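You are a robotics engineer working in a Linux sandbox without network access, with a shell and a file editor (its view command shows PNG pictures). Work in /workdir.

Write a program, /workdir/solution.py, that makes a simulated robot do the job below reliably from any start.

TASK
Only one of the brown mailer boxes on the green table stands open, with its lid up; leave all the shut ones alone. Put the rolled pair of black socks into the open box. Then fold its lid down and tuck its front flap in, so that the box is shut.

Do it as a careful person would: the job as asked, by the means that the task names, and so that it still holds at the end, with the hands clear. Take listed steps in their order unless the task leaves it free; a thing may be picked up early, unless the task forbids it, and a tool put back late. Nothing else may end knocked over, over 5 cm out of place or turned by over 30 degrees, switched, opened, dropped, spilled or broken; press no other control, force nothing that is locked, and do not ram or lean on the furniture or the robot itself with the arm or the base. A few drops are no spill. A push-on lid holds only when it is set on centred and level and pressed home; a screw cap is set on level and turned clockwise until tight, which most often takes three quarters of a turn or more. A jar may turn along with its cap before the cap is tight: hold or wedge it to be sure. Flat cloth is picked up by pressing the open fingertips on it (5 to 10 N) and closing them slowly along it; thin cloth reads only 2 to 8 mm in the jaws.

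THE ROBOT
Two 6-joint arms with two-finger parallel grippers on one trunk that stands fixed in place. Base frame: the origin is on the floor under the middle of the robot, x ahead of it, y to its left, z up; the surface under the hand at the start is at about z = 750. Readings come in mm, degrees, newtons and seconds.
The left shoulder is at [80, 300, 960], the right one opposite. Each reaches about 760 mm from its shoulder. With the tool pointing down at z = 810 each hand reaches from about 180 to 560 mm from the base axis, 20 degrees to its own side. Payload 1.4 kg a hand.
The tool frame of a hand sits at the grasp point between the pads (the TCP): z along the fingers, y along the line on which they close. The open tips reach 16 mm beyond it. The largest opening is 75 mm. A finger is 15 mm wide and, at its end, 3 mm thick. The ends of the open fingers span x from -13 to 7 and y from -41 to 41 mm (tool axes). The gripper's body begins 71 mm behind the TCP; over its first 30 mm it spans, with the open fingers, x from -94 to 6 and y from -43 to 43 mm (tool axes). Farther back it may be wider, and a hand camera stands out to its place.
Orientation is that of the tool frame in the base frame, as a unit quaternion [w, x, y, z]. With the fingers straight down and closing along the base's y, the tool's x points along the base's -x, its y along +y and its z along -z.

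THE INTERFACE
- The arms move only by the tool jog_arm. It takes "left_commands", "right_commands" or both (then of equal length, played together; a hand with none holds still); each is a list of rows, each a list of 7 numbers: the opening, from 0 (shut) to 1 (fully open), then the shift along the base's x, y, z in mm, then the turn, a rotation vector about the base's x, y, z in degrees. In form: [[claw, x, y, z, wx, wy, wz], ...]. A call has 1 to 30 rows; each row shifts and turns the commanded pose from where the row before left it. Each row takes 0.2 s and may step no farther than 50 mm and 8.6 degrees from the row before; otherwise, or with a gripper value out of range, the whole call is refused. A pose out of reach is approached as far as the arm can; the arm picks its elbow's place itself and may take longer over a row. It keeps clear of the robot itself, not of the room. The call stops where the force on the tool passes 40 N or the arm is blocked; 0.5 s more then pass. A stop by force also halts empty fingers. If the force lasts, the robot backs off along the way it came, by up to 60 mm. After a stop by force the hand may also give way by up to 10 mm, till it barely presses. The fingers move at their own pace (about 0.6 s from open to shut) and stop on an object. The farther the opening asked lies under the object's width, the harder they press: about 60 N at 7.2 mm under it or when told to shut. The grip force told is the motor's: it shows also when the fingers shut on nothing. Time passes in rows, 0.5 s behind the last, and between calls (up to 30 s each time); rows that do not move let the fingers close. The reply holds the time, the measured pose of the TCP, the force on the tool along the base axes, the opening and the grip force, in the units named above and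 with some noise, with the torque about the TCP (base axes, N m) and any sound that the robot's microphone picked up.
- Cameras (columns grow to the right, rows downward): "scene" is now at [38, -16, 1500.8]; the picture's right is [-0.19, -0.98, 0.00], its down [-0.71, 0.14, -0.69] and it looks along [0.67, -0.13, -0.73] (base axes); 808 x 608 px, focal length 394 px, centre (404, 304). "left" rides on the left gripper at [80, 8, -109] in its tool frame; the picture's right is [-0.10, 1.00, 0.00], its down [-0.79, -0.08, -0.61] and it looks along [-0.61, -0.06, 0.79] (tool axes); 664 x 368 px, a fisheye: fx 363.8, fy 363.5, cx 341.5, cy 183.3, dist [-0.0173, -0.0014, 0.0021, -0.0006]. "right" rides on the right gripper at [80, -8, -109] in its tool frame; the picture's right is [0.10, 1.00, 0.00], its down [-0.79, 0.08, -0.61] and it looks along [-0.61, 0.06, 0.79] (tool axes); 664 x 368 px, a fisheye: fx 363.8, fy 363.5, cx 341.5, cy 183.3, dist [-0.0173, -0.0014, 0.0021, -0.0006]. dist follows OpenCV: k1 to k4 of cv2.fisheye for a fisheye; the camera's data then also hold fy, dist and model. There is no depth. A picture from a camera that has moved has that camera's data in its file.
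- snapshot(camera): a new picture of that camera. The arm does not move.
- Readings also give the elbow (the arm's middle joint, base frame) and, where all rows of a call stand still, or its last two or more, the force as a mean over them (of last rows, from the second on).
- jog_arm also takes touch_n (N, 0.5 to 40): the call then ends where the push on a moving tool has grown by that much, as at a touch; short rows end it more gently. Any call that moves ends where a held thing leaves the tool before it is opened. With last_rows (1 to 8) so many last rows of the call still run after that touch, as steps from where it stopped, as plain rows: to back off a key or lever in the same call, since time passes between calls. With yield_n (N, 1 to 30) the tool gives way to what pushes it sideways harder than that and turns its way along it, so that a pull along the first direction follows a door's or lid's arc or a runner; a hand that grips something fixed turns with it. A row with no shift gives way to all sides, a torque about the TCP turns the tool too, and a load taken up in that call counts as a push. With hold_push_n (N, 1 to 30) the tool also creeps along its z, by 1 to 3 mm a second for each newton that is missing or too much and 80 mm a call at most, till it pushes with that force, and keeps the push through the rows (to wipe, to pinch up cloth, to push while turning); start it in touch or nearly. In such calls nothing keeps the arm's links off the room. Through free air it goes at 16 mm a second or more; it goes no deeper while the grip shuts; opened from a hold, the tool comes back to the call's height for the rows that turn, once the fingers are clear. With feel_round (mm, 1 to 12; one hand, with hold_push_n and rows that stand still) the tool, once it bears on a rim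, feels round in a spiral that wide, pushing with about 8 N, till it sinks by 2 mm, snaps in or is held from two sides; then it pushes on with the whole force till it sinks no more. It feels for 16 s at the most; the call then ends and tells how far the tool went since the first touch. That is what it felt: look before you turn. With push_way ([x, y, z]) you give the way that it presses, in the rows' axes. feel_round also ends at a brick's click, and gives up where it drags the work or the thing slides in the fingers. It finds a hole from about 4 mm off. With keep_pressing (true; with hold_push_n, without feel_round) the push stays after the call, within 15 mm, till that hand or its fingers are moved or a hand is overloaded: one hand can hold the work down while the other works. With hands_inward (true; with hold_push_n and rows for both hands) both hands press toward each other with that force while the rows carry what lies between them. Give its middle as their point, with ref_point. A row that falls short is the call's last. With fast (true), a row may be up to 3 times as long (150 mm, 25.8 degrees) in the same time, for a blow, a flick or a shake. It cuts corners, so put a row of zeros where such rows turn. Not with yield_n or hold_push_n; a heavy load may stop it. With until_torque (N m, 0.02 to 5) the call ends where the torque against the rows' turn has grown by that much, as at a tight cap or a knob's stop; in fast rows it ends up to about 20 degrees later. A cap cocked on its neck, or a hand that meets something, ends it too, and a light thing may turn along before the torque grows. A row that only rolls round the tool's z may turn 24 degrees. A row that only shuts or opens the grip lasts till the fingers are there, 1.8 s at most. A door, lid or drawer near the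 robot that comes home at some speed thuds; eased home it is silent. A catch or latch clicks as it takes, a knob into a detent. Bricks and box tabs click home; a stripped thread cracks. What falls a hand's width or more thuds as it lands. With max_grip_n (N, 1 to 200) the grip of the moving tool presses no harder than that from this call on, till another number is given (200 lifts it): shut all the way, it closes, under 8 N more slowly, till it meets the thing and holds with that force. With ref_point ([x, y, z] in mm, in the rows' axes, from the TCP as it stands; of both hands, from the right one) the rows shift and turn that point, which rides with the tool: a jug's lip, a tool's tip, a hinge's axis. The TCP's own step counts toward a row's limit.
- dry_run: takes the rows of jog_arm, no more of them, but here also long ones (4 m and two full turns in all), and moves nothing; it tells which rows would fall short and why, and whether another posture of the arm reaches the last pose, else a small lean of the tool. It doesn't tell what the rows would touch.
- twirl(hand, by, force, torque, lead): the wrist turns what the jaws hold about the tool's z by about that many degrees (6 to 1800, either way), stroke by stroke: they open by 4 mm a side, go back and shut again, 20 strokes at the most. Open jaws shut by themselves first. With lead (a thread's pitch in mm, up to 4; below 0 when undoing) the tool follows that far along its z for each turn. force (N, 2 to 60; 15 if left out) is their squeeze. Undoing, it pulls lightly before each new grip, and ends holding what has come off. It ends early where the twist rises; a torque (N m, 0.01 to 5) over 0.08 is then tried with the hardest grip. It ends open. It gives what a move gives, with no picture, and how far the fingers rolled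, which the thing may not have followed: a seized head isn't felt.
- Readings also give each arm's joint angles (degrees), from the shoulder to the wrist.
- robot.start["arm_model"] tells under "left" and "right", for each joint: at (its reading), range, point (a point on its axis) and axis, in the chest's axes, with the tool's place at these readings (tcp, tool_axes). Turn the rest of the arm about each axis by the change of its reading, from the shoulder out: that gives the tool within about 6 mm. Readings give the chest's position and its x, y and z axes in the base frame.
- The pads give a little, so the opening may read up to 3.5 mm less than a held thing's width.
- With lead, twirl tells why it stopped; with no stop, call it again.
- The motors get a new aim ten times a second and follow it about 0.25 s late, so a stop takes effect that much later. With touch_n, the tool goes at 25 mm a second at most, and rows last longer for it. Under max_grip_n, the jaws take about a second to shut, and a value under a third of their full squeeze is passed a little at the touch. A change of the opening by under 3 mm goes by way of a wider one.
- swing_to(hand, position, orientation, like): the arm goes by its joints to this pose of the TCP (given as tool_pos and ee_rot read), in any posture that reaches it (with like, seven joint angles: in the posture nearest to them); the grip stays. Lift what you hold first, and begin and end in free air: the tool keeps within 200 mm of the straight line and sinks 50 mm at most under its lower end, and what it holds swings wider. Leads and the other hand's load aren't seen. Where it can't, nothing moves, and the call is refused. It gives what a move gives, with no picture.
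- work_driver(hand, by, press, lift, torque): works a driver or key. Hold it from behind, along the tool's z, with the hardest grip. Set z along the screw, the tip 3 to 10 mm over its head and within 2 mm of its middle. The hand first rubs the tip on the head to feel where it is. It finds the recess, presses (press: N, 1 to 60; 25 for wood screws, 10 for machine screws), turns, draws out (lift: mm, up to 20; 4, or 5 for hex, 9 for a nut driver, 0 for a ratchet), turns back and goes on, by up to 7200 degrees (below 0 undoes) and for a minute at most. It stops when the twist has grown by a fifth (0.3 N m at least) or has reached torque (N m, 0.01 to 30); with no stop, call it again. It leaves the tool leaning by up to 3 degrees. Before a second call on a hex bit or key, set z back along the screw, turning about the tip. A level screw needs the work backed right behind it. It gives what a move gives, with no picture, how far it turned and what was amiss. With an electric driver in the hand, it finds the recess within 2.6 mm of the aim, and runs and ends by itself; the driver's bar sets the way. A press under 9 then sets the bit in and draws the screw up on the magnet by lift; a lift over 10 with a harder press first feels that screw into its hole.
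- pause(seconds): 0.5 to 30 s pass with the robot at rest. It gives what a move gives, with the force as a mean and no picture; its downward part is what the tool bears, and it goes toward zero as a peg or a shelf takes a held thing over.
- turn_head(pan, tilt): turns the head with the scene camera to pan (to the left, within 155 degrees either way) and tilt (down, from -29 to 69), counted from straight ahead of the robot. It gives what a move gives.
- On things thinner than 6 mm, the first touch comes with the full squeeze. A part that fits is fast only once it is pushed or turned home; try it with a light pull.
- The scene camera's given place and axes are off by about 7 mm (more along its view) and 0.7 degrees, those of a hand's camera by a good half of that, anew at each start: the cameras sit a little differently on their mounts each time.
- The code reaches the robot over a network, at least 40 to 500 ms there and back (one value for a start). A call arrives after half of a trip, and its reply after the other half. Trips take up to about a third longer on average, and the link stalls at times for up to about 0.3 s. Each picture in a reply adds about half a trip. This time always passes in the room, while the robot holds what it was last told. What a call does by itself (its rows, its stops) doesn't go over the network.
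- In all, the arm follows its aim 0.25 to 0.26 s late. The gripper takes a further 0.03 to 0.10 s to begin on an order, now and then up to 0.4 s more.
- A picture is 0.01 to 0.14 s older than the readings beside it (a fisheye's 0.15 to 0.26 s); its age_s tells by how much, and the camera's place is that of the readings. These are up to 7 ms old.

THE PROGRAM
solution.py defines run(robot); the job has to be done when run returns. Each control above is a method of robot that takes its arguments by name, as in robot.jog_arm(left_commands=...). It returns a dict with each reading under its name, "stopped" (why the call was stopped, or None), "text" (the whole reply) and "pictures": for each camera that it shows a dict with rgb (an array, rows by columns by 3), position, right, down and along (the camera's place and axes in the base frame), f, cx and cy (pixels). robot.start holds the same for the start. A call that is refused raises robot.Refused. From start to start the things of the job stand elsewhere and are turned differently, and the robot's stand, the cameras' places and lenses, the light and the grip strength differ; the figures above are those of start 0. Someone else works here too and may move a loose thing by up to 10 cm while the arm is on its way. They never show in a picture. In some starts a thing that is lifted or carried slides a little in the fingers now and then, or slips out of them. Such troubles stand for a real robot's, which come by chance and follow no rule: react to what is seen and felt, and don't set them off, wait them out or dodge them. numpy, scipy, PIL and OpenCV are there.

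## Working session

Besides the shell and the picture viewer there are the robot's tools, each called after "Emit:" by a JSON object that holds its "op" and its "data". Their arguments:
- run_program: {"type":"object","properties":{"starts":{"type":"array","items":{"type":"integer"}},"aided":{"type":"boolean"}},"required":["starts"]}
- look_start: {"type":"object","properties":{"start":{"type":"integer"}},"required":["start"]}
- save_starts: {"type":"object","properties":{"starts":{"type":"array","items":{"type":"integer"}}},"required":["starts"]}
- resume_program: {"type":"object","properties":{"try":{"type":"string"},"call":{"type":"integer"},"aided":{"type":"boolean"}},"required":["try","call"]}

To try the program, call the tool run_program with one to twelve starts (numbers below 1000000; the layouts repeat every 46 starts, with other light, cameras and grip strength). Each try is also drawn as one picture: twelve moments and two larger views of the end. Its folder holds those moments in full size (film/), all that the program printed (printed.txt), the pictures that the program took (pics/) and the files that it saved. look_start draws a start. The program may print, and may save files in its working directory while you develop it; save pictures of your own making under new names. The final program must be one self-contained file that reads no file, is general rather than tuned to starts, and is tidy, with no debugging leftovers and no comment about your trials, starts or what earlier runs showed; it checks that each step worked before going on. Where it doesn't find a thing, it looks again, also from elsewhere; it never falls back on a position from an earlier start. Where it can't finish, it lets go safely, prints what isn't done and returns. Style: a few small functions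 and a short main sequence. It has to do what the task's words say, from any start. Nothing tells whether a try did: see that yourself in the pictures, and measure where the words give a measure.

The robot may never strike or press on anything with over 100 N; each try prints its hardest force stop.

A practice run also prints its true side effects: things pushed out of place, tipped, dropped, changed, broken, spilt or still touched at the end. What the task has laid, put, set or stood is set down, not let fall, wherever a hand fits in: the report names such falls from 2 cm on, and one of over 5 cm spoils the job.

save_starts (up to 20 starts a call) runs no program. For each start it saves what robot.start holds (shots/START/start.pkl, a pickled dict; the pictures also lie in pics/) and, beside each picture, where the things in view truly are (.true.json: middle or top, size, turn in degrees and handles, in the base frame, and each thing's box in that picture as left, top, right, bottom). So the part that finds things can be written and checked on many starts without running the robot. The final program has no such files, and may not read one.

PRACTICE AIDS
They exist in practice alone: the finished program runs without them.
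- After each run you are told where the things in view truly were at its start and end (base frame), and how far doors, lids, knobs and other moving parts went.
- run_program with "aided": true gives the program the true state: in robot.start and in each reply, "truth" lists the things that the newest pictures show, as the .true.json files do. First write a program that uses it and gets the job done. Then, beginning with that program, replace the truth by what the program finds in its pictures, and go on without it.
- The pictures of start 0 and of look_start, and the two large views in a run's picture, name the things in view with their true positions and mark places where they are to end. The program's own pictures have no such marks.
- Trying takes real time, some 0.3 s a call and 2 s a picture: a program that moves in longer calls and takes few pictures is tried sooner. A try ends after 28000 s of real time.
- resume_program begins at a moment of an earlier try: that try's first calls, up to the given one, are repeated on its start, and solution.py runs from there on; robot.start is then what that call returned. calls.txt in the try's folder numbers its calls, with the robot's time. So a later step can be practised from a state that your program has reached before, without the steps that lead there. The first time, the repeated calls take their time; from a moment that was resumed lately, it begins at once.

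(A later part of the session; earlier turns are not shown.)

Emit:
{"op": "run_program", "data": {"starts": [5107,6027,6048,6053,6044,6028,6031,6035,6040,6047,6051,6055], "aided": false}}

```text
start 5107: the program ran to its end; ended at 204 s after 82 calls; force stops 0; side effects: none; picture: runs/048_start5107/film.png
truly, at the start (base frame, mm): rolled socks middle [677.0, 91.0, 780.0], turned 166.0 degrees; mailer box top [468.0, -100.0, 753.0], turned -135.0 degrees; mailer box lid middle [556.0, -189.0, 979.0], turned to 79.9 degrees (shut 0.0, open 112.0); front flap middle [530.0, -162.0, 1166.0], turned to 90.0 degrees (shut 0.0, open 90.0); dust flap middle [415.0, -284.0, 971.0], turned to 0.0 degrees (shut 0.0, open 60.0); bagged grey top middle [310.0, -580.0, 783.0], turned -136.0 degrees; bagged black top middle [334.0, -594.0, 764.0], turned -137.0 degrees; bagged light blue top middle [288.0, -601.0, 798.0], turned -133.0 degrees; bagged rainbow top middle [300.0, -669.0, 815.0], turned -138.0 degrees; mailer box middle [469.0, -101.0, 792.0], turned -135.0 degrees; bagged orange sweatshirt middle [499.0, -753.0, 775.0], turned -138.0 degrees; bagged yellow top middle [475.0, -795.0, 797.0], turned -147.0 degrees; dust flap middle [652.0, -47.0, 971.0], turned to 0.0 degrees (shut 0.0, open 60.0)
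truly, at the end (base frame, mm): rolled socks middle [519.0, -121.0, 780.0]; mailer box lid middle [469.0, -101.0, 832.0], turned to -0.0 degrees (shut 0.0, open 112.0); front flap middle [364.0, 4.0, 793.0], turned to 0.1 degrees (shut 0.0, open 90.0); bagged light blue top middle [288.0, -601.0, 798.0], turned -133.0 degrees; bagged grey top middle [310.0, -580.0, 783.0], turned -136.0 degrees; dust flap middle [352.0, -221.0, 798.0], turned to 1.0 degrees (shut 0.0, open 60.0); bagged black top middle [334.0, -594.0, 764.0], turned -137.0 degrees; bagged rainbow top middle [300.0, -669.0, 815.0], turned -138.0 degrees
truly, parts that move: mailer box lid turns from 0 (shut) to 112 (open) degrees: 79.9 at the start, -0 to 79.9 on the way, -0 at the end; front flap turns from 0 (shut) to 90 (open) degrees: 90 at the start, -0 to 90 on the way, 0.1 at the end; dust flap turns from 0 (shut) to 60 (open) degrees: 0 at the start, 0 to 0.1 on the way, 0.1 at the end; dust flap turns from 0 (shut) to 60 (open) degrees: 0 at the start, 0 to 0.3 on the way, 0.3 at the end; dust flap turns from 0 (shut) to 60 (open) degrees: 0 at the start, 0 to 1 on the way, 1 at the end; dust flap turns from 0 (shut) to 60 (open) degrees: 0.2 at the start, 0.2 to 0.3 on the way, 0.3 at the end; dust flap turns from 0 (shut) to 60 (open) degrees: 0.5 at the start, 0.5 to 0.5 on the way, 0.5 at the end; dust flap turns from 0 (shut) to 60 (open) degrees: 0.5 at the start, 0.5 to 0.5 on the way, 0.5 at the end
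The socks are in the box and the box is shut.

start 6027: the program ran to its end; ended at 186 s after 79 calls; force stops 0; side effects: none; picture: runs/048_start6027/film.png
truly, at the start (base frame, mm): rolled socks middle [677.0, 91.0, 780.0], turned 166.0 degrees; mailer box top [468.0, -100.0, 753.0], turned -135.0 degrees; mailer box lid middle [556.0, -189.0, 979.0], turned to 79.9 degrees (shut 0.0, open 112.0); front flap middle [530.0, -162.0, 1166.0], turned to 90.0 degrees (shut 0.0, open 90.0); dust flap middle [415.0, -284.0, 971.0], turned to 0.0 degrees (shut 0.0, open 60.0); bagged grey top middle [310.0, -580.0, 783.0], turned -136.0 degrees; bagged black top middle [334.0, -594.0, 764.0], turned -137.0 degrees; bagged light blue top middle [288.0, -601.0, 798.0], turned -133.0 degrees; bagged rainbow top middle [300.0, -669.0, 815.0], turned -138.0 degrees; mailer box middle [469.0, -101.0, 792.0], turned -135.0 degrees; bagged orange sweatshirt middle [499.0, -753.0, 775.0], turned -138.0 degrees; bagged yellow top middle [475.0, -795.0, 797.0], turned -147.0 degrees; dust flap middle [652.0, -47.0, 971.0], turned to 0.0 degrees (shut 0.0, open 60.0)
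truly, at the end (base frame, mm): rolled socks middle [511.0, -117.0, 778.0]; mailer box lid middle [469.0, -101.0, 832.0], turned to -0.0 degrees (shut 0.0, open 112.0); front flap middle [364.0, 4.0, 793.0], turned to 0.1 degrees (shut 0.0, open 90.0); bagged light blue top middle [288.0, -601.0, 798.0], turned -133.0 degrees; bagged grey top middle [310.0, -580.0, 783.0], turned -136.0 degrees; dust flap middle [352.0, -221.0, 798.0], turned to 1.0 degrees (shut 0.0, open 60.0); bagged black top middle [334.0, -594.0, 764.0], turned -137.0 degrees; bagged rainbow top middle [300.0, -669.0, 815.0], turned -138.0 degrees; mailer box middle [469.0, -101.0, 792.0], turned -135.0 degrees
truly, parts that move: mailer box lid turns from 0 (shut) to 112 (open) degrees: 79.9 at the start, -0 to 79.9 on the way, -0 at the end; front flap turns from 0 (shut) to 90 (open) degrees: 90 at the start, -0 to 90 on the way, 0.1 at the end; dust flap turns from 0 (shut) to 60 (open) degrees: 0 at the start, 0 to 0.2 on the way, 0.2 at the end; dust flap turns from 0 (shut) to 60 (open) degrees: 0 at the start, 0 to 0.3 on the way, 0.3 at the end; dust flap turns from 0 (shut) to 60 (open) degrees: 0 at the start, 0 to 1 on the way, 1 at the end; dust flap turns from 0 (shut) to 60 (open) degrees: 0.2 at the start, 0.2 to 0.3 on the way, 0.3 at the end; dust flap turns from 0 (shut) to 60 (open) degrees: 0.5 at the start, 0.5 to 0.5 on the way, 0.5 at the end; dust flap turns from 0 (shut) to 60 (open) degrees: 0.5 at the start, 0.5 to 0.5 on the way, 0.5 at the end
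The socks are in the box and the box is shut.

start 6048: the program ran to its end; ended at 175 s after 73 calls; force stops 0; side effects: none; picture: runs/048_start6048/film.png
truly, at the start (base frame, mm): rolled socks middle [713.0, 151.0, 780.0], turned -112.0 degrees; mailer box top [540.0, -154.0, 753.0], turned -139.0 degrees; mailer box lid middle [623.0, -248.0, 979.0], turned to 79.9 degrees (shut 0.0, open 112.0); front flap middle [598.0, -220.0, 1166.0], turned to 90.0 degrees (shut 0.0, open 90.0); dust flap middle [476.0, -334.0, 971.0], turned to 0.0 degrees (shut 0.0, open 60.0); mailer box middle [541.0, -155.0, 792.0], turned -139.0 degrees; bagged grey top middle [274.0, -544.0, 783.0], turned -136.0 degrees; dust flap middle [727.0, -113.0, 971.0], turned to 0.0 degrees (shut 0.0, open 60.0); bagged black top middle [299.0, -559.0, 764.0], turned -137.0 degrees; bagged light blue top middle [252.0, -566.0, 798.0], turned -133.0 degrees; bagged rainbow top middle [264.0, -634.0, 815.0], turned -138.0 degrees
truly, at the end (base frame, mm): rolled socks middle [514.0, -111.0, 780.0]; mailer box lid middle [541.0, -155.0, 832.0], turned to -0.0 degrees (shut 0.0, open 112.0); front flap middle [443.0, -43.0, 793.0], turned to 0.1 degrees (shut 0.0, open 90.0); bagged light blue top middle [252.0, -566.0, 798.0], turned -133.0 degrees; bagged grey top middle [274.0, -544.0, 783.0], turned -136.0 degrees; bagged rainbow top middle [264.0, -634.0, 815.0], turned -138.0 degrees; bagged black top middle [299.0, -559.0, 764.0], turned -137.0 degrees; dust flap middle [417.0, -268.0, 798.0], turned to 1.0 degrees (shut 0.0, open 60.0); bagged orange sweatshirt middle [464.0, -718.0, 775.0], turned -138.0 degrees; bagged yellow top middle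 [440.0, -759.0, 797.0], turned -147.0 degrees
truly, parts that move: mailer box lid turns from 0 (shut) to 112 (open) degrees: 79.9 at the start, -0 to 79.9 on the way, -0 at the end; front flap turns from 0 (shut) to 90 (open) degrees: 90 at the start, 0.1 to 90 on the way, 0.1 at the end; dust flap turns from 0 (shut) to 60 (open) degrees: 0 at the start, 0 to 0.3 on the way, 0.3 at the end; dust flap turns from 0 (shut) to 60 (open) degrees: 0 at the start, 0 to 0.2 on the way, 0.2 at the end; dust flap turns from 0 (shut) to 60 (open) degrees: 0 at the start, 0 to 1 on the way, 1 at the end; front flap turns from 0 (shut) to 90 (open) degrees: 90 at the start, 90 to 90 on the way, 90 at the end; front flap turns from 0 (shut) to 90 (open) degrees: 0 at the start, 0 to 0 on the way, 0 at the end; front flap turns from 0 (shut) to 90 (open) degrees: 0 at the start, 0 to 0 on the way, 0 at the end
The socks are in the box and the box is shut.

start 6053: the program ran to its end; ended at 215 s after 79 calls; force stops 1, the hardest at 40 N; side effects: none; picture: runs/048_start6053/film.png
truly, at the start (base frame, mm): rolled socks middle [786.0, 267.0, 780.0], turned -108.0 degrees; mailer box top [537.0, -41.0, 753.0], turned -132.0 degrees; mailer box lid middle [631.0, -124.0, 979.0], turned to 79.9 degrees (shut 0.0, open 112.0); front flap middle [603.0, -99.0, 1166.0], turned to 90.0 degrees (shut 0.0, open 90.0); dust flap middle [496.0, -227.0, 971.0], turned to 0.0 degrees (shut 0.0, open 60.0); bagged grey top middle [380.0, -509.0, 783.0], turned -136.0 degrees; bagged light blue top middle [359.0, -530.0, 798.0], turned -133.0 degrees; bagged black top middle [405.0, -524.0, 764.0], turned -137.0 degrees; bagged rainbow top middle [370.0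, -599.0, 815.0], turned -138.0 degrees; mailer box middle [538.0, -42.0, 792.0], turned -132.0 degrees; dust flap middle [717.0, 23.0, 971.0], turned to 0.0 degrees (shut 0.0, open 60.0); bagged orange sweatshirt middle [570.0, -683.0, 775.0], turned -138.0 degrees
truly, at the end (base frame, mm): rolled socks middle [508.0, 22.0, 780.0]; mailer box lid middle [541.0, -42.0, 832.0], turned to -0.0 degrees (shut 0.0, open 112.0); front flap middle [430.0, 57.0, 793.0], turned to 0.1 degrees (shut 0.0, open 90.0); bagged light blue top middle [359.0, -530.0, 798.0], turned -133.0 degrees; bagged grey top middle [380.0, -509.0, 783.0], turned -136.0 degrees; bagged rainbow top middle [370.0, -599.0, 815.0], turned -138.0 degrees; bagged black top middle [405.0, -524.0, 764.0], turned -137.0 degrees; dust flap middle [432.0, -169.0, 798.0], turned to 1.0 degrees (shut 0.0, open 60.0)
truly, parts that move: mailer box lid turns from 0 (shut) to 112 (open) degrees: 79.9 at the start, -0 to 79.9 on the way, -0 at the end; front flap turns from 0 (shut) to 90 (open) degrees: 90 at the start, -0 to 90 on the way, 0.1 at the end; dust flap turns from 0 (shut) to 60 (open) degrees: 0 at the start, 0 to 0 on the way, 0 at the end; dust flap turns from 0 (shut) to 60 (open) degrees: 0 at the start, 0 to 0.3 on the way, 0.3 at the end; dust flap turns from 0 (shut) to 60 (open) degrees: 0 at the start, 0 to 1 on the way, 1 at the end; dust flap turns from 0 (shut) to 60 (open) degrees: 0.1 at the start, 0.1 to 0.3 on the way, 0.3 at the end; dust flap turns from 0 (shut) to 60 (open) degrees: 0.4 at the start, 0.4 to 0.5 on the way, 0.5 at the end; dust flap turns from 0 (shut) to 60 (open) degrees: 0.4 at the start, 0.4 to 0.5 on the way, 0.5 at the end
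The socks are in the box and the box is shut.

start 6044: the program ran to its end; ended at 182 s after 75 calls; force stops 0; side effects: none; picture: runs/048_start6044/film.png
truly, at the start (base frame, mm): rolled socks middle [773.0, 302.0, 780.0], turned -28.0 degrees; mailer box top [587.0, -78.0, 753.0], turned -135.0 degrees; mailer box lid middle [675.0, -166.0, 979.0], turned to 79.9 degrees (shut 0.0, open 112.0); front flap middle [649.0, -140.0, 1166.0], turned to 90.0 degrees (shut 0.0, open 90.0); bagged grey top middle [345.0, -473.0, 783.0], turned -136.0 degrees; bagged light blue top middle [323.0, -495.0, 798.0], turned -133.0 degrees; bagged black top middle [370.0, -488.0, 764.0], turned -137.0 degrees; dust flap middle [534.0, -261.0, 971.0], turned to 0.0 degrees (shut 0.0, open 60.0); bagged rainbow top middle [335.0, -563.0, 815.0], turned -138.0 degrees; mailer box middle [588.0, -78.0, 792.0], turned -135.0 degrees; bagged orange sweatshirt middle [534.0, -647.0, 775.0], turned -138.0 degrees; bagged yellow top middle [510.0, -688.0, 797.0], turned -147.0 degrees
truly, at the end (base frame, mm): rolled socks middle [597.0, -19.0, 779.0]; mailer box lid middle [592.0, -80.0, 832.0], turned to -0.0 degrees (shut 0.0, open 112.0); front flap middle [488.0, 26.0, 793.0], turned to 0.1 degrees (shut 0.0, open 90.0); bagged light blue top middle [323.0, -495.0, 798.0], turned -133.0 degrees; bagged grey top middle [345.0, -473.0, 783.0], turned -136.0 degrees; bagged rainbow top middle [335.0, -563.0, 815.0], turned -138.0 degrees; bagged black top middle [370.0, -488.0, 764.0], turned -137.0 degrees; dust flap middle [474.0, -199.0, 798.0], turned to 1.0 degrees (shut 0.0, open 60.0); bagged yellow top middle [510.0, -688.0, 797.0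], turned -147.0 degrees; bagged orange sweatshirt middle [534.0, -647.0, 775.0], turned -138.0 degrees
truly, parts that move: mailer box lid turns from 0 (shut) to 112 (open) degrees: 79.9 at the start, 0 to 79.9 on the way, -0 at the end; front flap turns from 0 (shut) to 90 (open) degrees: 90 at the start, 0.1 to 90 on the way, 0.1 at the end; dust flap turns from 0 (shut) to 60 (open) degrees: 0 at the start, 0 to 1 on the way, 1 at the end; dust flap turns from 0 (shut) to 60 (open) degrees: 0 at the start, 0 to 0.1 on the way, 0.1 at the end; dust flap turns from 0 (shut) to 60 (open) degrees: 0 at the start, 0 to 0.1 on the way, 0.1 at the end; front flap turns from 0 (shut) to 90 (open) degrees: 90 at the start, 90 to 90 on the way, 90 at the end; front flap turns from 0 (shut) to 90 (open) degrees: 0 at the start, 0 to 0 on the way, 0 at the end; front flap turns from 0 (shut) to 90 (open) degrees: 89.9 at the start, 89.9 to 89.9 on the way, 89.9 at the end
The socks are in the box and the box is shut.

start 6028: the program ran to its end; ended at 183 s after 71 calls; force stops 0; side effects: none; picture: runs/048_start6028/film.png
truly, at the start (base frame, mm): rolled socks middle [363.0, 153.0, 780.0], turned 136.0 degrees; mailer box top [544.0, -8.0, 753.0], turned -45.0 degrees; mailer box lid middle [632.0, 81.0, 979.0], turned to 79.9 degrees (shut 0.0, open 112.0); front flap middle [606.0, 54.0, 1166.0], turned to 90.0 degrees (shut 0.0, open 90.0); dust flap middle [491.0, 176.0, 971.0], turned to 0.0 degrees (shut 0.0, open 60.0); bagged navy top middle [418.0, 455.0, 782.0], turned -43.0 degrees; bagged checked shirt middle [446.0, 504.0, 763.0], turned -44.0 degrees; mailer box middle [544.0, -7.0, 792.0], turned -45.0 degrees; front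 flap middle [592.0, 649.0, 877.0], turned to 0.0 degrees (shut 0.0, open 90.0); front flap middle [590.0, 643.0, 961.0], turned to 0.0 degrees (shut 0.0, open 90.0); front flap middle [594.0, 647.0, 793.0], turned to 0.0 degrees (shut 0.0, open 90.0); dust flap middle [727.0, -61.0, 971.0], turned to 0.0 degrees (shut 0.0, open 60.0); front flap middle [591.0, 638.0, 1045.0], turned to 0.0 degrees (shut 0.0, open 90.0)
truly, at the end (base frame, mm): rolled socks middle [510.0, -43.0, 777.0]; mailer box lid middle [551.0, -9.0, 832.0], turned to -0.0 degrees (shut 0.0, open 112.0); front flap middle [446.0, -114.0, 793.0], turned to 0.1 degrees (shut 0.0, open 90.0); bagged navy top middle [418.0, 455.0, 782.0], turned -43.0 degrees; bagged checked shirt middle [446.0, 504.0, 763.0], turned -44.0 degrees; dust flap middle [433.0, 111.0, 798.0], turned to 1.0 degrees (shut 0.0, open 60.0); front flap middle [590.0, 643.0, 961.0], turned to 0.0 degrees (shut 0.0, open 90.0); front flap middle [591.0, 638.0, 1045.0], turned to 0.0 degrees (shut 0.0, open 90.0); front flap middle [592.0, 649.0, 877.0], turned to 0.0 degrees (shut 0.0, open 90.0); front flap middle [602.0, 635.0, 1129.0], turned to 0.0 degrees (shut 0.0, open 90.0)
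truly, parts that move: mailer box lid turns from 0 (shut) to 112 (open) degrees: 79.9 at the start, -0 to 79.9 on the way, -0 at the end; front flap turns from 0 (shut) to 90 (open) degrees: 90 at the start, 90 to 90 on the way, 90 at the end; dust flap turns from 0 (shut) to 60 (open) degrees: 0 at the start, 0 to 0.3 on the way, 0.3 at the end; front flap turns from 0 (shut) to 90 (open) degrees: 0 at the start, 0 to 0 on the way, 0 at the end; front flap turns from 0 (shut) to 90 (open) degrees: 0 at the start, 0 to 0 on the way, 0 at the end; front flap turns from 0 (shut) to 90 (open) degrees: 0 at the start, 0 to 0 on the way, 0 at the end; dust flap turns from 0 (shut) to 60 (open) degrees: 0 at the start, 0 to 0.2 on the way, 0.2 at the end; front flap turns from 0 (shut) to 90 (open) degrees: 0 at the start, 0 to 0 on the way, 0 at the end
The socks are in the box and the box is shut.

start 6031: the program ran to its end; ended at 163 s after 69 calls; force stops 0; side effects: none; picture: runs/048_start6031/film.png
truly, at the start (base frame, mm): rolled socks middle [619.0, 257.0, 780.0], turned 30.0 degrees; mailer box top [519.0, -75.0, 753.0], turned -136.0 degrees; mailer box lid middle [607.0, -164.0, 979.0], turned to 79.9 degrees (shut 0.0, open 112.0); front flap middle [580.0, -137.0, 1166.0], turned to 90.0 degrees (shut 0.0, open 90.0); dust flap middle [464.0, -258.0, 971.0], turned to 0.0 degrees (shut 0.0, open 60.0); bagged grey top middle [310.0, -509.0, 783.0], turned -136.0 degrees; bagged light blue top middle [288.0, -530.0, 798.0], turned -133.0 degrees; bagged black top middle [334.0, -524.0, 764.0], turned -137.0 degrees; bagged rainbow top middle [300.0, -599.0, 815.0], turned -138.0 degrees; mailer box middle [520.0, -76.0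, 792.0], turned -136.0 degrees; bagged orange sweatshirt middle [499.0, -683.0, 775.0], turned -138.0 degrees
truly, at the end (base frame, mm): rolled socks middle [474.0, -47.0, 777.0]; mailer box lid middle [520.0, -76.0, 832.0], turned to -0.0 degrees (shut 0.0, open 112.0); front flap middle [416.0, 30.0, 793.0], turned to 0.1 degrees (shut 0.0, open 90.0); bagged light blue top middle [288.0, -530.0, 798.0], turned -133.0 degrees; bagged grey top middle [310.0, -509.0, 783.0], turned -136.0 degrees; bagged rainbow top middle [300.0, -599.0, 815.0], turned -138.0 degrees; bagged black top middle [334.0, -524.0, 764.0], turned -137.0 degrees; dust flap middle [402.0, -195.0, 798.0], turned to 0.9 degrees (shut 0.0, open 60.0); bagged yellow top middle [475.0, -724.0, 797.0], turned -147.0 degrees; bagged orange sweatshirt middle [499.0, -683.0, 775.0], turned -138.0 degrees
truly, parts that move: mailer box lid turns from 0 (shut) to 112 (open) degrees: 79.9 at the start, -0 to 79.9 on the way, -0 at the end; front flap turns from 0 (shut) to 90 (open) degrees: 90 at the start, -0 to 90 on the way, 0.1 at the end; dust flap turns from 0 (shut) to 60 (open) degrees: 0 at the start, 0 to 0.9 on the way, 0.9 at the end; dust flap turns from 0 (shut) to 60 (open) degrees: 0 at the start, 0 to 0.2 on the way, 0.2 at the end; dust flap turns from 0 (shut) to 60 (open) degrees: 0 at the start, 0 to 0.2 on the way, 0.2 at the end; front flap turns from 0 (shut) to 90 (open) degrees: 90 at the start, 90 to 90 on the way, 90 at the end; dust flap turns from 0 (shut) to 60 (open) degrees: 0.2 at the start, 0.2 to 0.2 on the way, 0.2 at the end; dust flap turns from 0 (shut) to 60 (open) degrees: 0.2 at the start, 0.2 to 0.2 on the way, 0.2 at the end
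The socks are in the box and the box is shut.

start 6035: the program ran to its end; ended at 158 s after 73 calls; force stops 0; side effects: none; picture: runs/048_start6035/film.png
truly, at the start (base frame, mm): rolled socks middle [694.0, 100.0, 780.0], turned 128.0 degrees; mailer box top [532.0, -94.0, 753.0], turned -135.0 degrees; mailer box lid middle [621.0, -182.0, 979.0], turned to 79.9 degrees (shut 0.0, open 112.0); front flap middle [594.0, -156.0, 1166.0], turned to 90.0 degrees (shut 0.0, open 90.0); dust flap middle [479.0, -278.0, 971.0], turned to 0.0 degrees (shut 0.0, open 60.0); bagged grey top middle [380.0, -580.0, 783.0], turned -136.0 degrees; bagged light blue top middle [359.0, -601.0, 798.0], turned -133.0 degrees; mailer box middle [533.0, -95.0, 792.0], turned -135.0 degrees; bagged black top middle [405.0, -594.0, 764.0], turned -137.0 degrees; bagged rainbow top middle [370.0, -669.0, 815.0], turned -138.0 degrees
truly, at the end (base frame, mm): rolled socks middle [561.0, -131.0, 778.0]; mailer box lid middle [533.0, -97.0, 832.0], turned to -0.0 degrees (shut 0.0, open 112.0); front flap middle [427.0, 8.0, 793.0], turned to 0.1 degrees (shut 0.0, open 90.0); bagged light blue top middle [359.0, -601.0, 798.0], turned -133.0 degrees; bagged grey top middle [380.0, -580.0, 783.0], turned -136.0 degrees; bagged rainbow top middle [370.0, -669.0, 815.0], turned -138.0 degrees; dust flap middle [416.0, -217.0, 798.0], turned to 1.0 degrees (shut 0.0, open 60.0); bagged black top middle [405.0, -594.0, 764.0], turned -137.0 degrees
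truly, parts that move: mailer box lid turns from 0 (shut) to 112 (open) degrees: 79.9 at the start, -0 to 79.9 on the way, -0 at the end; front flap turns from 0 (shut) to 90 (open) degrees: 90 at the start, -0 to 90 on the way, 0.1 at the end; dust flap turns from 0 (shut) to 60 (open) degrees: 0 at the start, 0 to 1 on the way, 1 at the end; dust flap turns from 0 (shut) to 60 (open) degrees: 0 at the start, 0 to 0 on the way, 0 at the end; dust flap turns from 0 (shut) to 60 (open) degrees: 0 at the start, 0 to 0 on the way, 0 at the end; dust flap turns from 0 (shut) to 60 (open) degrees: 0.1 at the start, 0.1 to 0.2 on the way, 0.2 at the end; dust flap turns from 0 (shut) to 60 (open) degrees: 0.1 at the start, 0.1 to 0.2 on the way, 0.2 at the end; dust flap turns from 0 (shut) to 60 (open) degrees: 0.2 at the start, 0.2 to 0.3 on the way, 0.3 at the end
The socks are in the box and the box is shut.

start 6040: the program ran to its end; ended at 183 s after 71 calls; force stops 0; side effects: none; picture: runs/048_start6040/film.png
truly, at the start (base frame, mm): rolled socks middle [650.0, 206.0, 780.0], turned 24.0 degrees; mailer box top [483.0, -28.0, 753.0], turned -132.0 degrees; mailer box lid middle [575.0, -111.0, 979.0], turned to 80.0 degrees (shut 0.0, open 112.0); front flap middle [548.0, -86.0, 1166.0], turned to 90.0 degrees (shut 0.0, open 90.0); dust flap middle [439.0, -213.0, 971.0], turned to 0.0 degrees (shut 0.0, open 60.0); bagged grey top middle [310.0, -509.0, 783.0], turned -136.0 degrees; bagged light blue top middle [288.0, -530.0, 798.0], turned -133.0 degrees; bagged black top middle [334.0, -524.0, 764.0], turned -137.0 degrees; bagged rainbow top middle [300.0, -599.0, 815.0], turned -138.0 degrees; mailer box middle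 [484.0, -28.0, 792.0], turned -132.0 degrees; dust flap middle [664.0, 34.0, 971.0], turned to 0.0 degrees (shut 0.0, open 60.0); bagged orange sweatshirt middle [499.0, -683.0, 775.0], turned -138.0 degrees
truly, at the end (base frame, mm): rolled socks middle [457.0, 2.0, 777.0]; mailer box lid middle [484.0, -28.0, 832.0], turned to -0.0 degrees (shut 0.0, open 112.0); front flap middle [374.0, 72.0, 793.0], turned to 0.3 degrees (shut 0.0, open 90.0); bagged light blue top middle [288.0, -530.0, 798.0], turned -133.0 degrees; bagged grey top middle [310.0, -509.0, 783.0], turned -136.0 degrees; bagged rainbow top middle [300.0, -599.0, 815.0], turned -138.0 degrees; bagged black top middle [334.0, -524.0, 764.0], turned -137.0 degrees; dust flap middle [373.0, -154.0, 798.0], turned to 1.0 degrees (shut 0.0, open 60.0); bagged yellow top middle [475.0, -724.0, 797.0], turned -147.0 degrees; bagged orange sweatshirt middle [499.0, -683.0, 775.0], turned -138.0 degrees
truly, parts that move: mailer box lid turns from 0 (shut) to 112 (open) degrees: 80 at the start, -0 to 80 on the way, -0 at the end; front flap turns from 0 (shut) to 90 (open) degrees: 90 at the start, 0.2 to 90.3 on the way, 0.3 at the end; dust flap turns from 0 (shut) to 60 (open) degrees: 0 at the start, 0 to 0.1 on the way, 0.1 at the end; dust flap turns from 0 (shut) to 60 (open) degrees: 0 at the start, 0 to 0.4 on the way, 0.4 at the end; dust flap turns from 0 (shut) to 60 (open) degrees: 0 at the start, 0 to 1 on the way, 1 at the end; dust flap turns from 0 (shut) to 60 (open) degrees: 0.2 at the start, 0.2 to 0.2 on the way, 0.2 at the end; dust flap turns from 0 (shut) to 60 (open) degrees: 0.3 at the start, 0.3 to 0.4 on the way, 0.4 at the end; dust flap turns from 0 (shut) to 60 (open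) degrees: 0.4 at the start, 0.4 to 0.4 on the way, 0.4 at the end
The socks are in the box and the box is shut.

start 6047: the program ran to its end; ended at 176 s after 69 calls; force stops 0; side effects: none; picture: runs/048_start6047/film.png
truly, at the start (base frame, mm): rolled socks middle [653.0, 198.0, 780.0], turned 125.0 degrees; mailer box top [484.0, -46.0, 753.0], turned -135.0 degrees; mailer box lid middle [573.0, -134.0, 979.0], turned to 79.9 degrees (shut 0.0, open 112.0); front flap middle [546.0, -108.0, 1166.0], turned to 90.0 degrees (shut 0.0, open 90.0); dust flap middle [431.0, -229.0, 971.0], turned to 0.0 degrees (shut 0.0, open 60.0); bagged grey top middle [310.0, -509.0, 783.0], turned -136.0 degrees; bagged light blue top middle [288.0, -530.0, 798.0], turned -133.0 degrees; bagged black top middle [334.0, -524.0, 764.0], turned -137.0 degrees; bagged rainbow top middle [300.0, -599.0, 815.0], turned -138.0 degrees; mailer box middle [485.0, -47.0, 792.0], turned -135.0 degrees; dust flap middle [668.0, 7.0, 971.0], turned to 0.0 degrees (shut 0.0, open 60.0); bagged orange sweatshirt middle [499.0, -683.0, 775.0], turned -138.0 degrees
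truly, at the end (base frame, mm): rolled socks middle [509.0, -94.0, 777.0]; mailer box lid middle [485.0, -47.0, 832.0], turned to -0.0 degrees (shut 0.0, open 112.0); front flap middle [381.0, 58.0, 793.0], turned to 0.1 degrees (shut 0.0, open 90.0); bagged light blue top middle [288.0, -530.0, 798.0], turned -133.0 degrees; bagged grey top middle [310.0, -509.0, 783.0], turned -136.0 degrees; bagged rainbow top middle [300.0, -599.0, 815.0], turned -138.0 degrees; bagged black top middle [334.0, -524.0, 764.0], turned -137.0 degrees; dust flap middle [368.0, -167.0, 798.0], turned to 0.9 degrees (shut 0.0, open 60.0); bagged yellow top middle [475.0, -724.0, 797.0], turned -147.0 degrees; bagged orange sweatshirt middle [499.0, -683.0, 775.0], turned -138.0 degrees
truly, parts that move: mailer box lid turns from 0 (shut) to 112 (open) degrees: 79.9 at the start, -0 to 79.9 on the way, -0 at the end; front flap turns from 0 (shut) to 90 (open) degrees: 90 at the start, -0 to 90.1 on the way, 0.1 at the end; dust flap turns from 0 (shut) to 60 (open) degrees: 0 at the start, 0 to 0.1 on the way, 0.1 at the end; dust flap turns from 0 (shut) to 60 (open) degrees: 0 at the start, 0 to 0 on the way, 0 at the end; dust flap turns from 0 (shut) to 60 (open) degrees: 0 at the start, 0 to 0.9 on the way, 0.9 at the end; dust flap turns from 0 (shut) to 60 (open) degrees: 0 at the start, 0 to 0.1 on the way, 0.1 at the end; dust flap turns from 0 (shut) to 60 (open) degrees: 0.2 at the start, 0.2 to 0.2 on the way, 0.2 at the end; dust flap turns from 0 (shut) to 60 (open) degrees: 0.2 at the start, 0.2 to 0.2 on the way, 0.2 at the end
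The socks are in the box and the box is shut.

start 6051: the program ran to its end; ended at 180 s after 75 calls; force stops 0; side effects: none; picture: runs/048_start6051/film.png
truly, at the start (base frame, mm): rolled socks middle [643.0, 291.0, 780.0], turned -34.0 degrees; mailer box top [588.0, -79.0, 753.0], turned -135.0 degrees; mailer box lid middle [677.0, -168.0, 979.0], turned to 79.9 degrees (shut 0.0, open 112.0); front flap middle [650.0, -141.0, 1166.0], turned to 90.0 degrees (shut 0.0, open 90.0); bagged grey top middle [345.0, -473.0, 783.0], turned -136.0 degrees; bagged light blue top middle [323.0, -495.0, 798.0], turned -133.0 degrees; bagged black top middle [370.0, -488.0, 764.0], turned -137.0 degrees; dust flap middle [535.0, -263.0, 971.0], turned to 0.0 degrees (shut 0.0, open 60.0); bagged rainbow top middle [335.0, -563.0, 815.0], turned -138.0 degrees; mailer box middle [589.0, -80.0, 792.0], turned -135.0 degrees; bagged orange sweatshirt middle [534.0, -647.0, 775.0], turned -138.0 degrees; bagged yellow top middle [510.0, -688.0, 797.0], turned -147.0 degrees
truly, at the end (base frame, mm): rolled socks middle [593.0, -31.0, 780.0]; mailer box lid middle [591.0, -81.0, 832.0], turned to -0.0 degrees (shut 0.0, open 112.0); front flap middle [486.0, 25.0, 793.0], turned to 0.1 degrees (shut 0.0, open 90.0); bagged light blue top middle [323.0, -495.0, 798.0], turned -133.0 degrees; bagged grey top middle [345.0, -473.0, 783.0], turned -136.0 degrees; bagged rainbow top middle [335.0, -563.0, 815.0], turned -138.0 degrees; bagged black top middle [370.0, -488.0, 764.0], turned -137.0 degrees; dust flap middle [474.0, -201.0, 798.0], turned to 0.9 degrees (shut 0.0, open 60.0); bagged yellow top middle [510.0, -688.0, 797.0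], turned -147.0 degrees; bagged orange sweatshirt middle [534.0, -647.0, 775.0], turned -138.0 degrees
truly, parts that move: mailer box lid turns from 0 (shut) to 112 (open) degrees: 79.9 at the start, -0 to 79.9 on the way, -0 at the end; front flap turns from 0 (shut) to 90 (open) degrees: 90 at the start, 0.1 to 90.2 on the way, 0.1 at the end; dust flap turns from 0 (shut) to 60 (open) degrees: 0 at the start, 0 to 0.9 on the way, 0.9 at the end; dust flap turns from 0 (shut) to 60 (open) degrees: 0 at the start, 0 to 0.2 on the way, 0.2 at the end; dust flap turns from 0 (shut) to 60 (open) degrees: 0 at the start, 0 to 0.2 on the way, 0.2 at the end; front flap turns from 0 (shut) to 90 (open) degrees: 90 at the start, 90 to 90 on the way, 90 at the end; front flap turns from 0 (shut) to 90 (open) degrees: 0 at the start, 0 to 0 on the way, 0 at the end; dust flap turns from 0 (shut) to 60 (open) degrees: 0.2 at the start, 0.2 to 0.2 on the way, 0.2 at the end
The socks are in the box and the box is shut.

start 6055: the program ran to its end; ended at 187 s after 74 calls; force stops 0; side effects: none; picture: runs/048_start6055/film.png
truly, at the start (base frame, mm): rolled socks middle [396.0, 211.0, 780.0], turned 151.0 degrees; mailer box top [583.0, -39.0, 753.0], turned -45.0 degrees; mailer box lid middle [672.0, 49.0, 979.0], turned to 79.9 degrees (shut 0.0, open 112.0); front flap middle [645.0, 23.0, 1166.0], turned to 90.0 degrees (shut 0.0, open 90.0); bagged navy top middle [488.0, 455.0, 782.0], turned -43.0 degrees; dust flap middle [530.0, 145.0, 971.0], turned to 0.0 degrees (shut 0.0, open 60.0); bagged checked shirt middle [517.0, 504.0, 763.0], turned -44.0 degrees; mailer box middle [584.0, -38.0, 792.0], turned -45.0 degrees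; dust flap middle [767.0, -92.0, 971.0], turned to 0.0 degrees (shut 0.0, open 60.0); front flap middle [663.0, 649.0, 877.0], turned to 0.0 degrees (shut 0.0, open 90.0); front flap middle [661.0, 643.0, 961.0], turned to 0.0 degrees (shut 0.0, open 90.0); front flap middle [664.0, 647.0, 793.0], turned to 0.0 degrees (shut 0.0, open 90.0)
truly, at the end (base frame, mm): rolled socks middle [502.0, -27.0, 780.0]; mailer box lid middle [586.0, -39.0, 832.0], turned to -0.0 degrees (shut 0.0, open 112.0); front flap middle [481.0, -144.0, 793.0], turned to 0.1 degrees (shut 0.0, open 90.0); bagged navy top middle [488.0, 455.0, 782.0], turned -43.0 degrees; bagged checked shirt middle [517.0, 504.0, 763.0], turned -44.0 degrees; dust flap middle [469.0, 81.0, 798.0], turned to 0.8 degrees (shut 0.0, open 60.0)
truly, parts that move: mailer box lid turns from 0 (shut) to 112 (open) degrees: 79.9 at the start, -0 to 79.9 on the way, -0 at the end; front flap turns from 0 (shut) to 90 (open) degrees: 90 at the start, 90 to 90 on the way, 90 at the end; dust flap turns from 0 (shut) to 60 (open) degrees: 0 at the start, 0 to 0.1 on the way, 0.1 at the end; dust flap turns from 0 (shut) to 60 (open) degrees: 0 at the start, 0 to 0.1 on the way, 0.1 at the end; front flap turns from 0 (shut) to 90 (open) degrees: 0 at the start, 0 to 0 on the way, 0 at the end; front flap turns from 0 (shut) to 90 (open) degrees: 0 at the start, 0 to 0 on the way, 0 at the end; front flap turns from 0 (shut) to 90 (open) degrees: 0 at the start, 0 to 0 on the way, 0 at the end; front flap turns from 0 (shut) to 90 (open) degrees: 0 at the start, 0 to 0 on the way, 0 at the end
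The socks are in the box and the box is shut.
```

```bash
cd /workdir; cmp solution.py dev/main.py && echo same; grep -n -i -B3 -A3 "stop" runs/048_start6053/calls.txt | cut -c1-220 | head -40; echo; sed -n 18,48p runs/048_start6053/calls.txt | cut -c1-160; grep -n -E "open\(|imread|pickle|truth|imwrite" solution.py
```

```text
same

18 47.7 s pause
19 48.3 s snapshot
20 50.8 s jog_arm
21 52.4 s jog_arm
22 54.0 s pause
23 54.5 s snapshot
24 57.8 s jog_arm
25 59.5 s jog_arm
26 61.0 s pause
27 61.6 s snapshot
28 64.4 s jog_arm
29 66.1 s jog_arm
30 67.7 s pause
31 68.3 s snapshot
32 71.5 s jog_arm
33 76.6 s jog_arm
34 78.6 s jog_arm
35 81.5 s jog_arm
36 86.9 s jog_arm
37 88.4 s pause
38 89.1 s snapshot
39 94.2 s jog_arm
40 96.2 s jog_arm
41 97.4 s jog_arm
42 100.8 s jog_arm
43 102.7 s jog_arm
44 105.0 s jog_arm
45 110.8 s jog_arm
46 112.8 s jog_arm
47 114.6 s jog_arm
48 120.1 s jog_arm
```

View /workdir/runs/048_start6053/film.png

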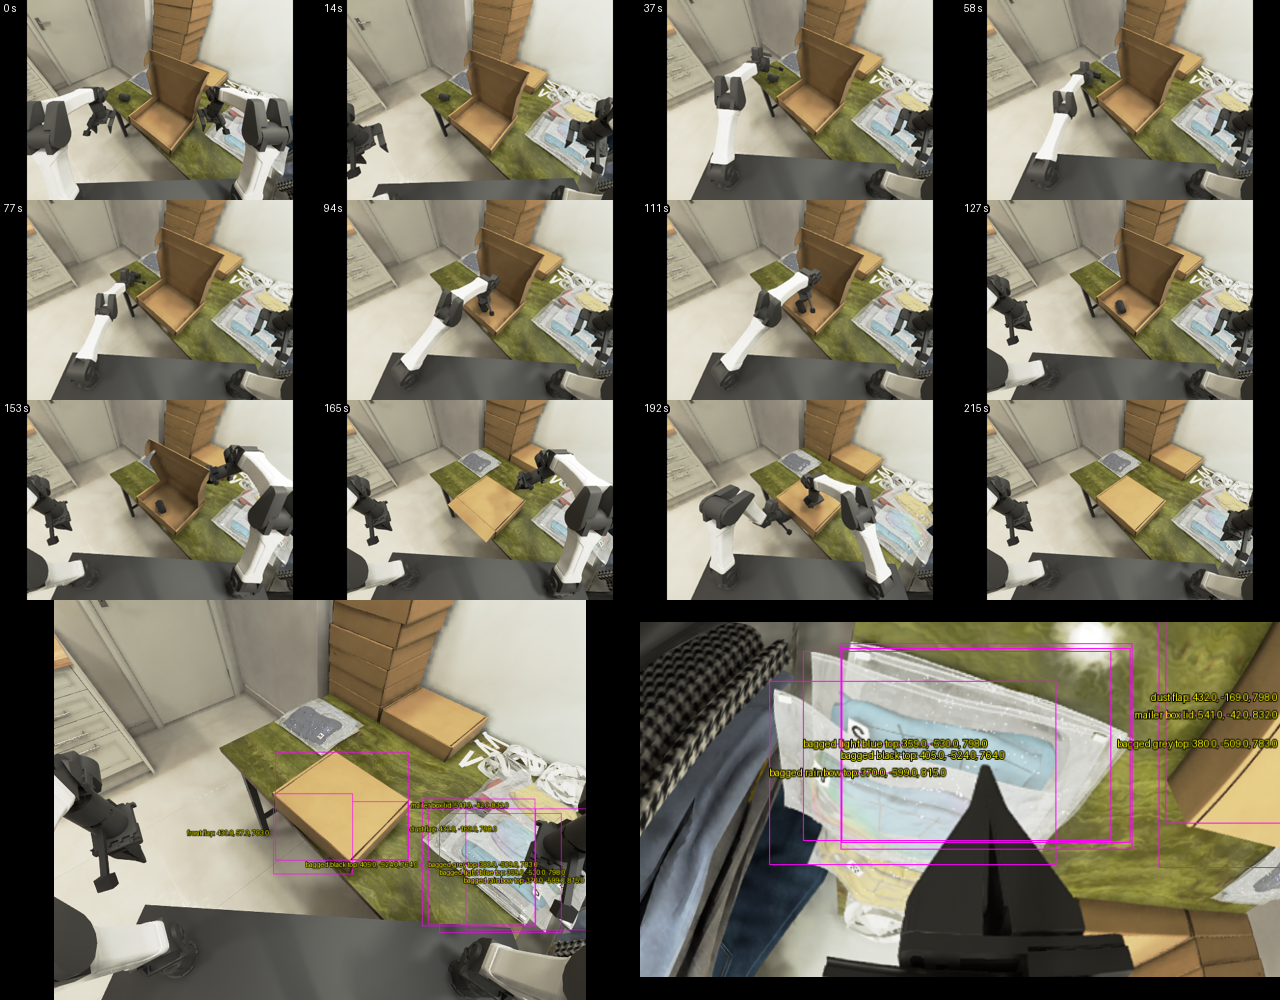

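View /workdir/runs/048_start6055/film.png

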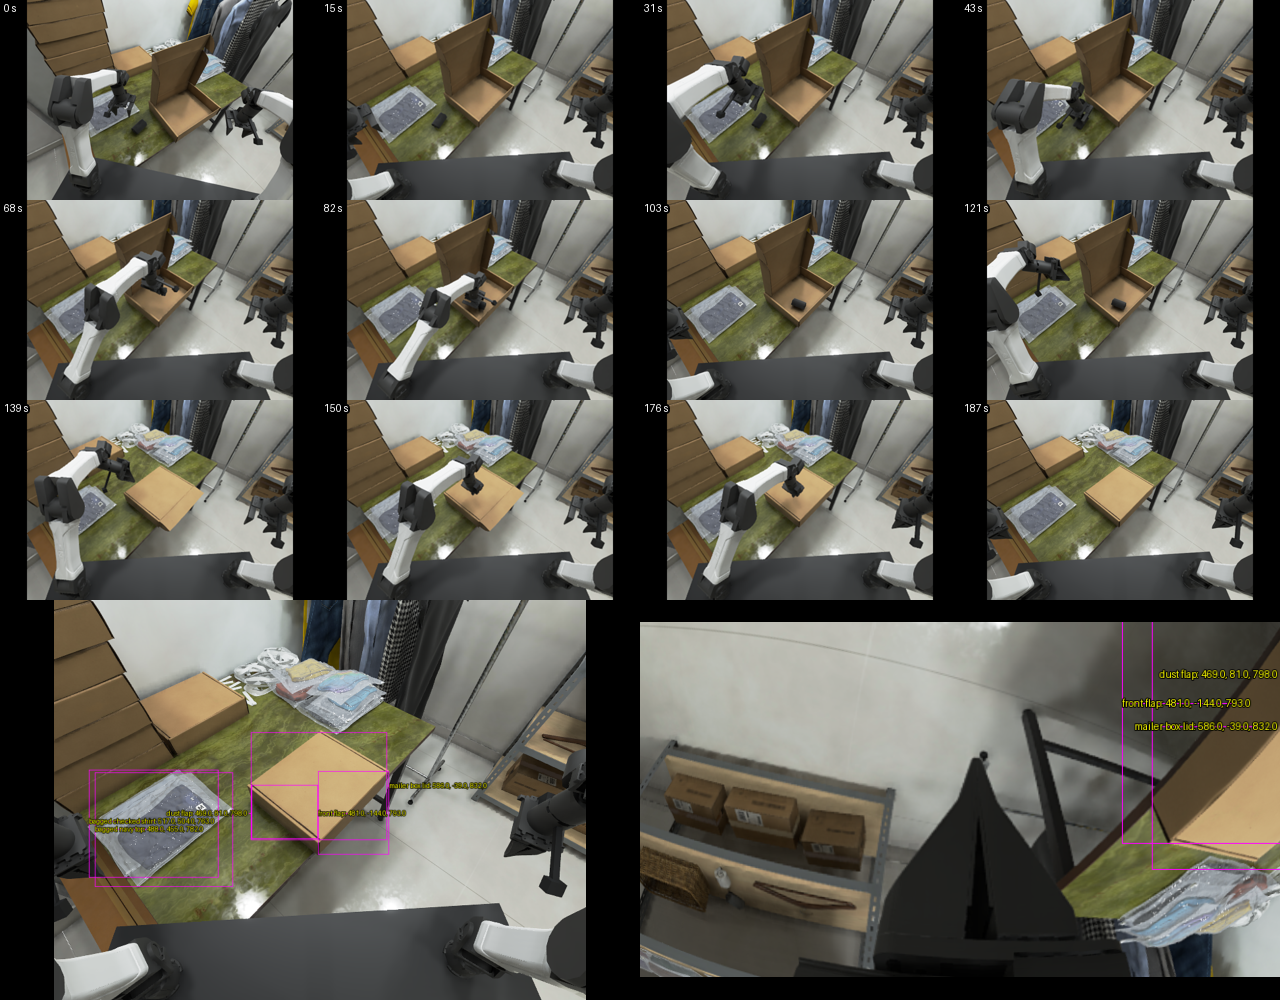

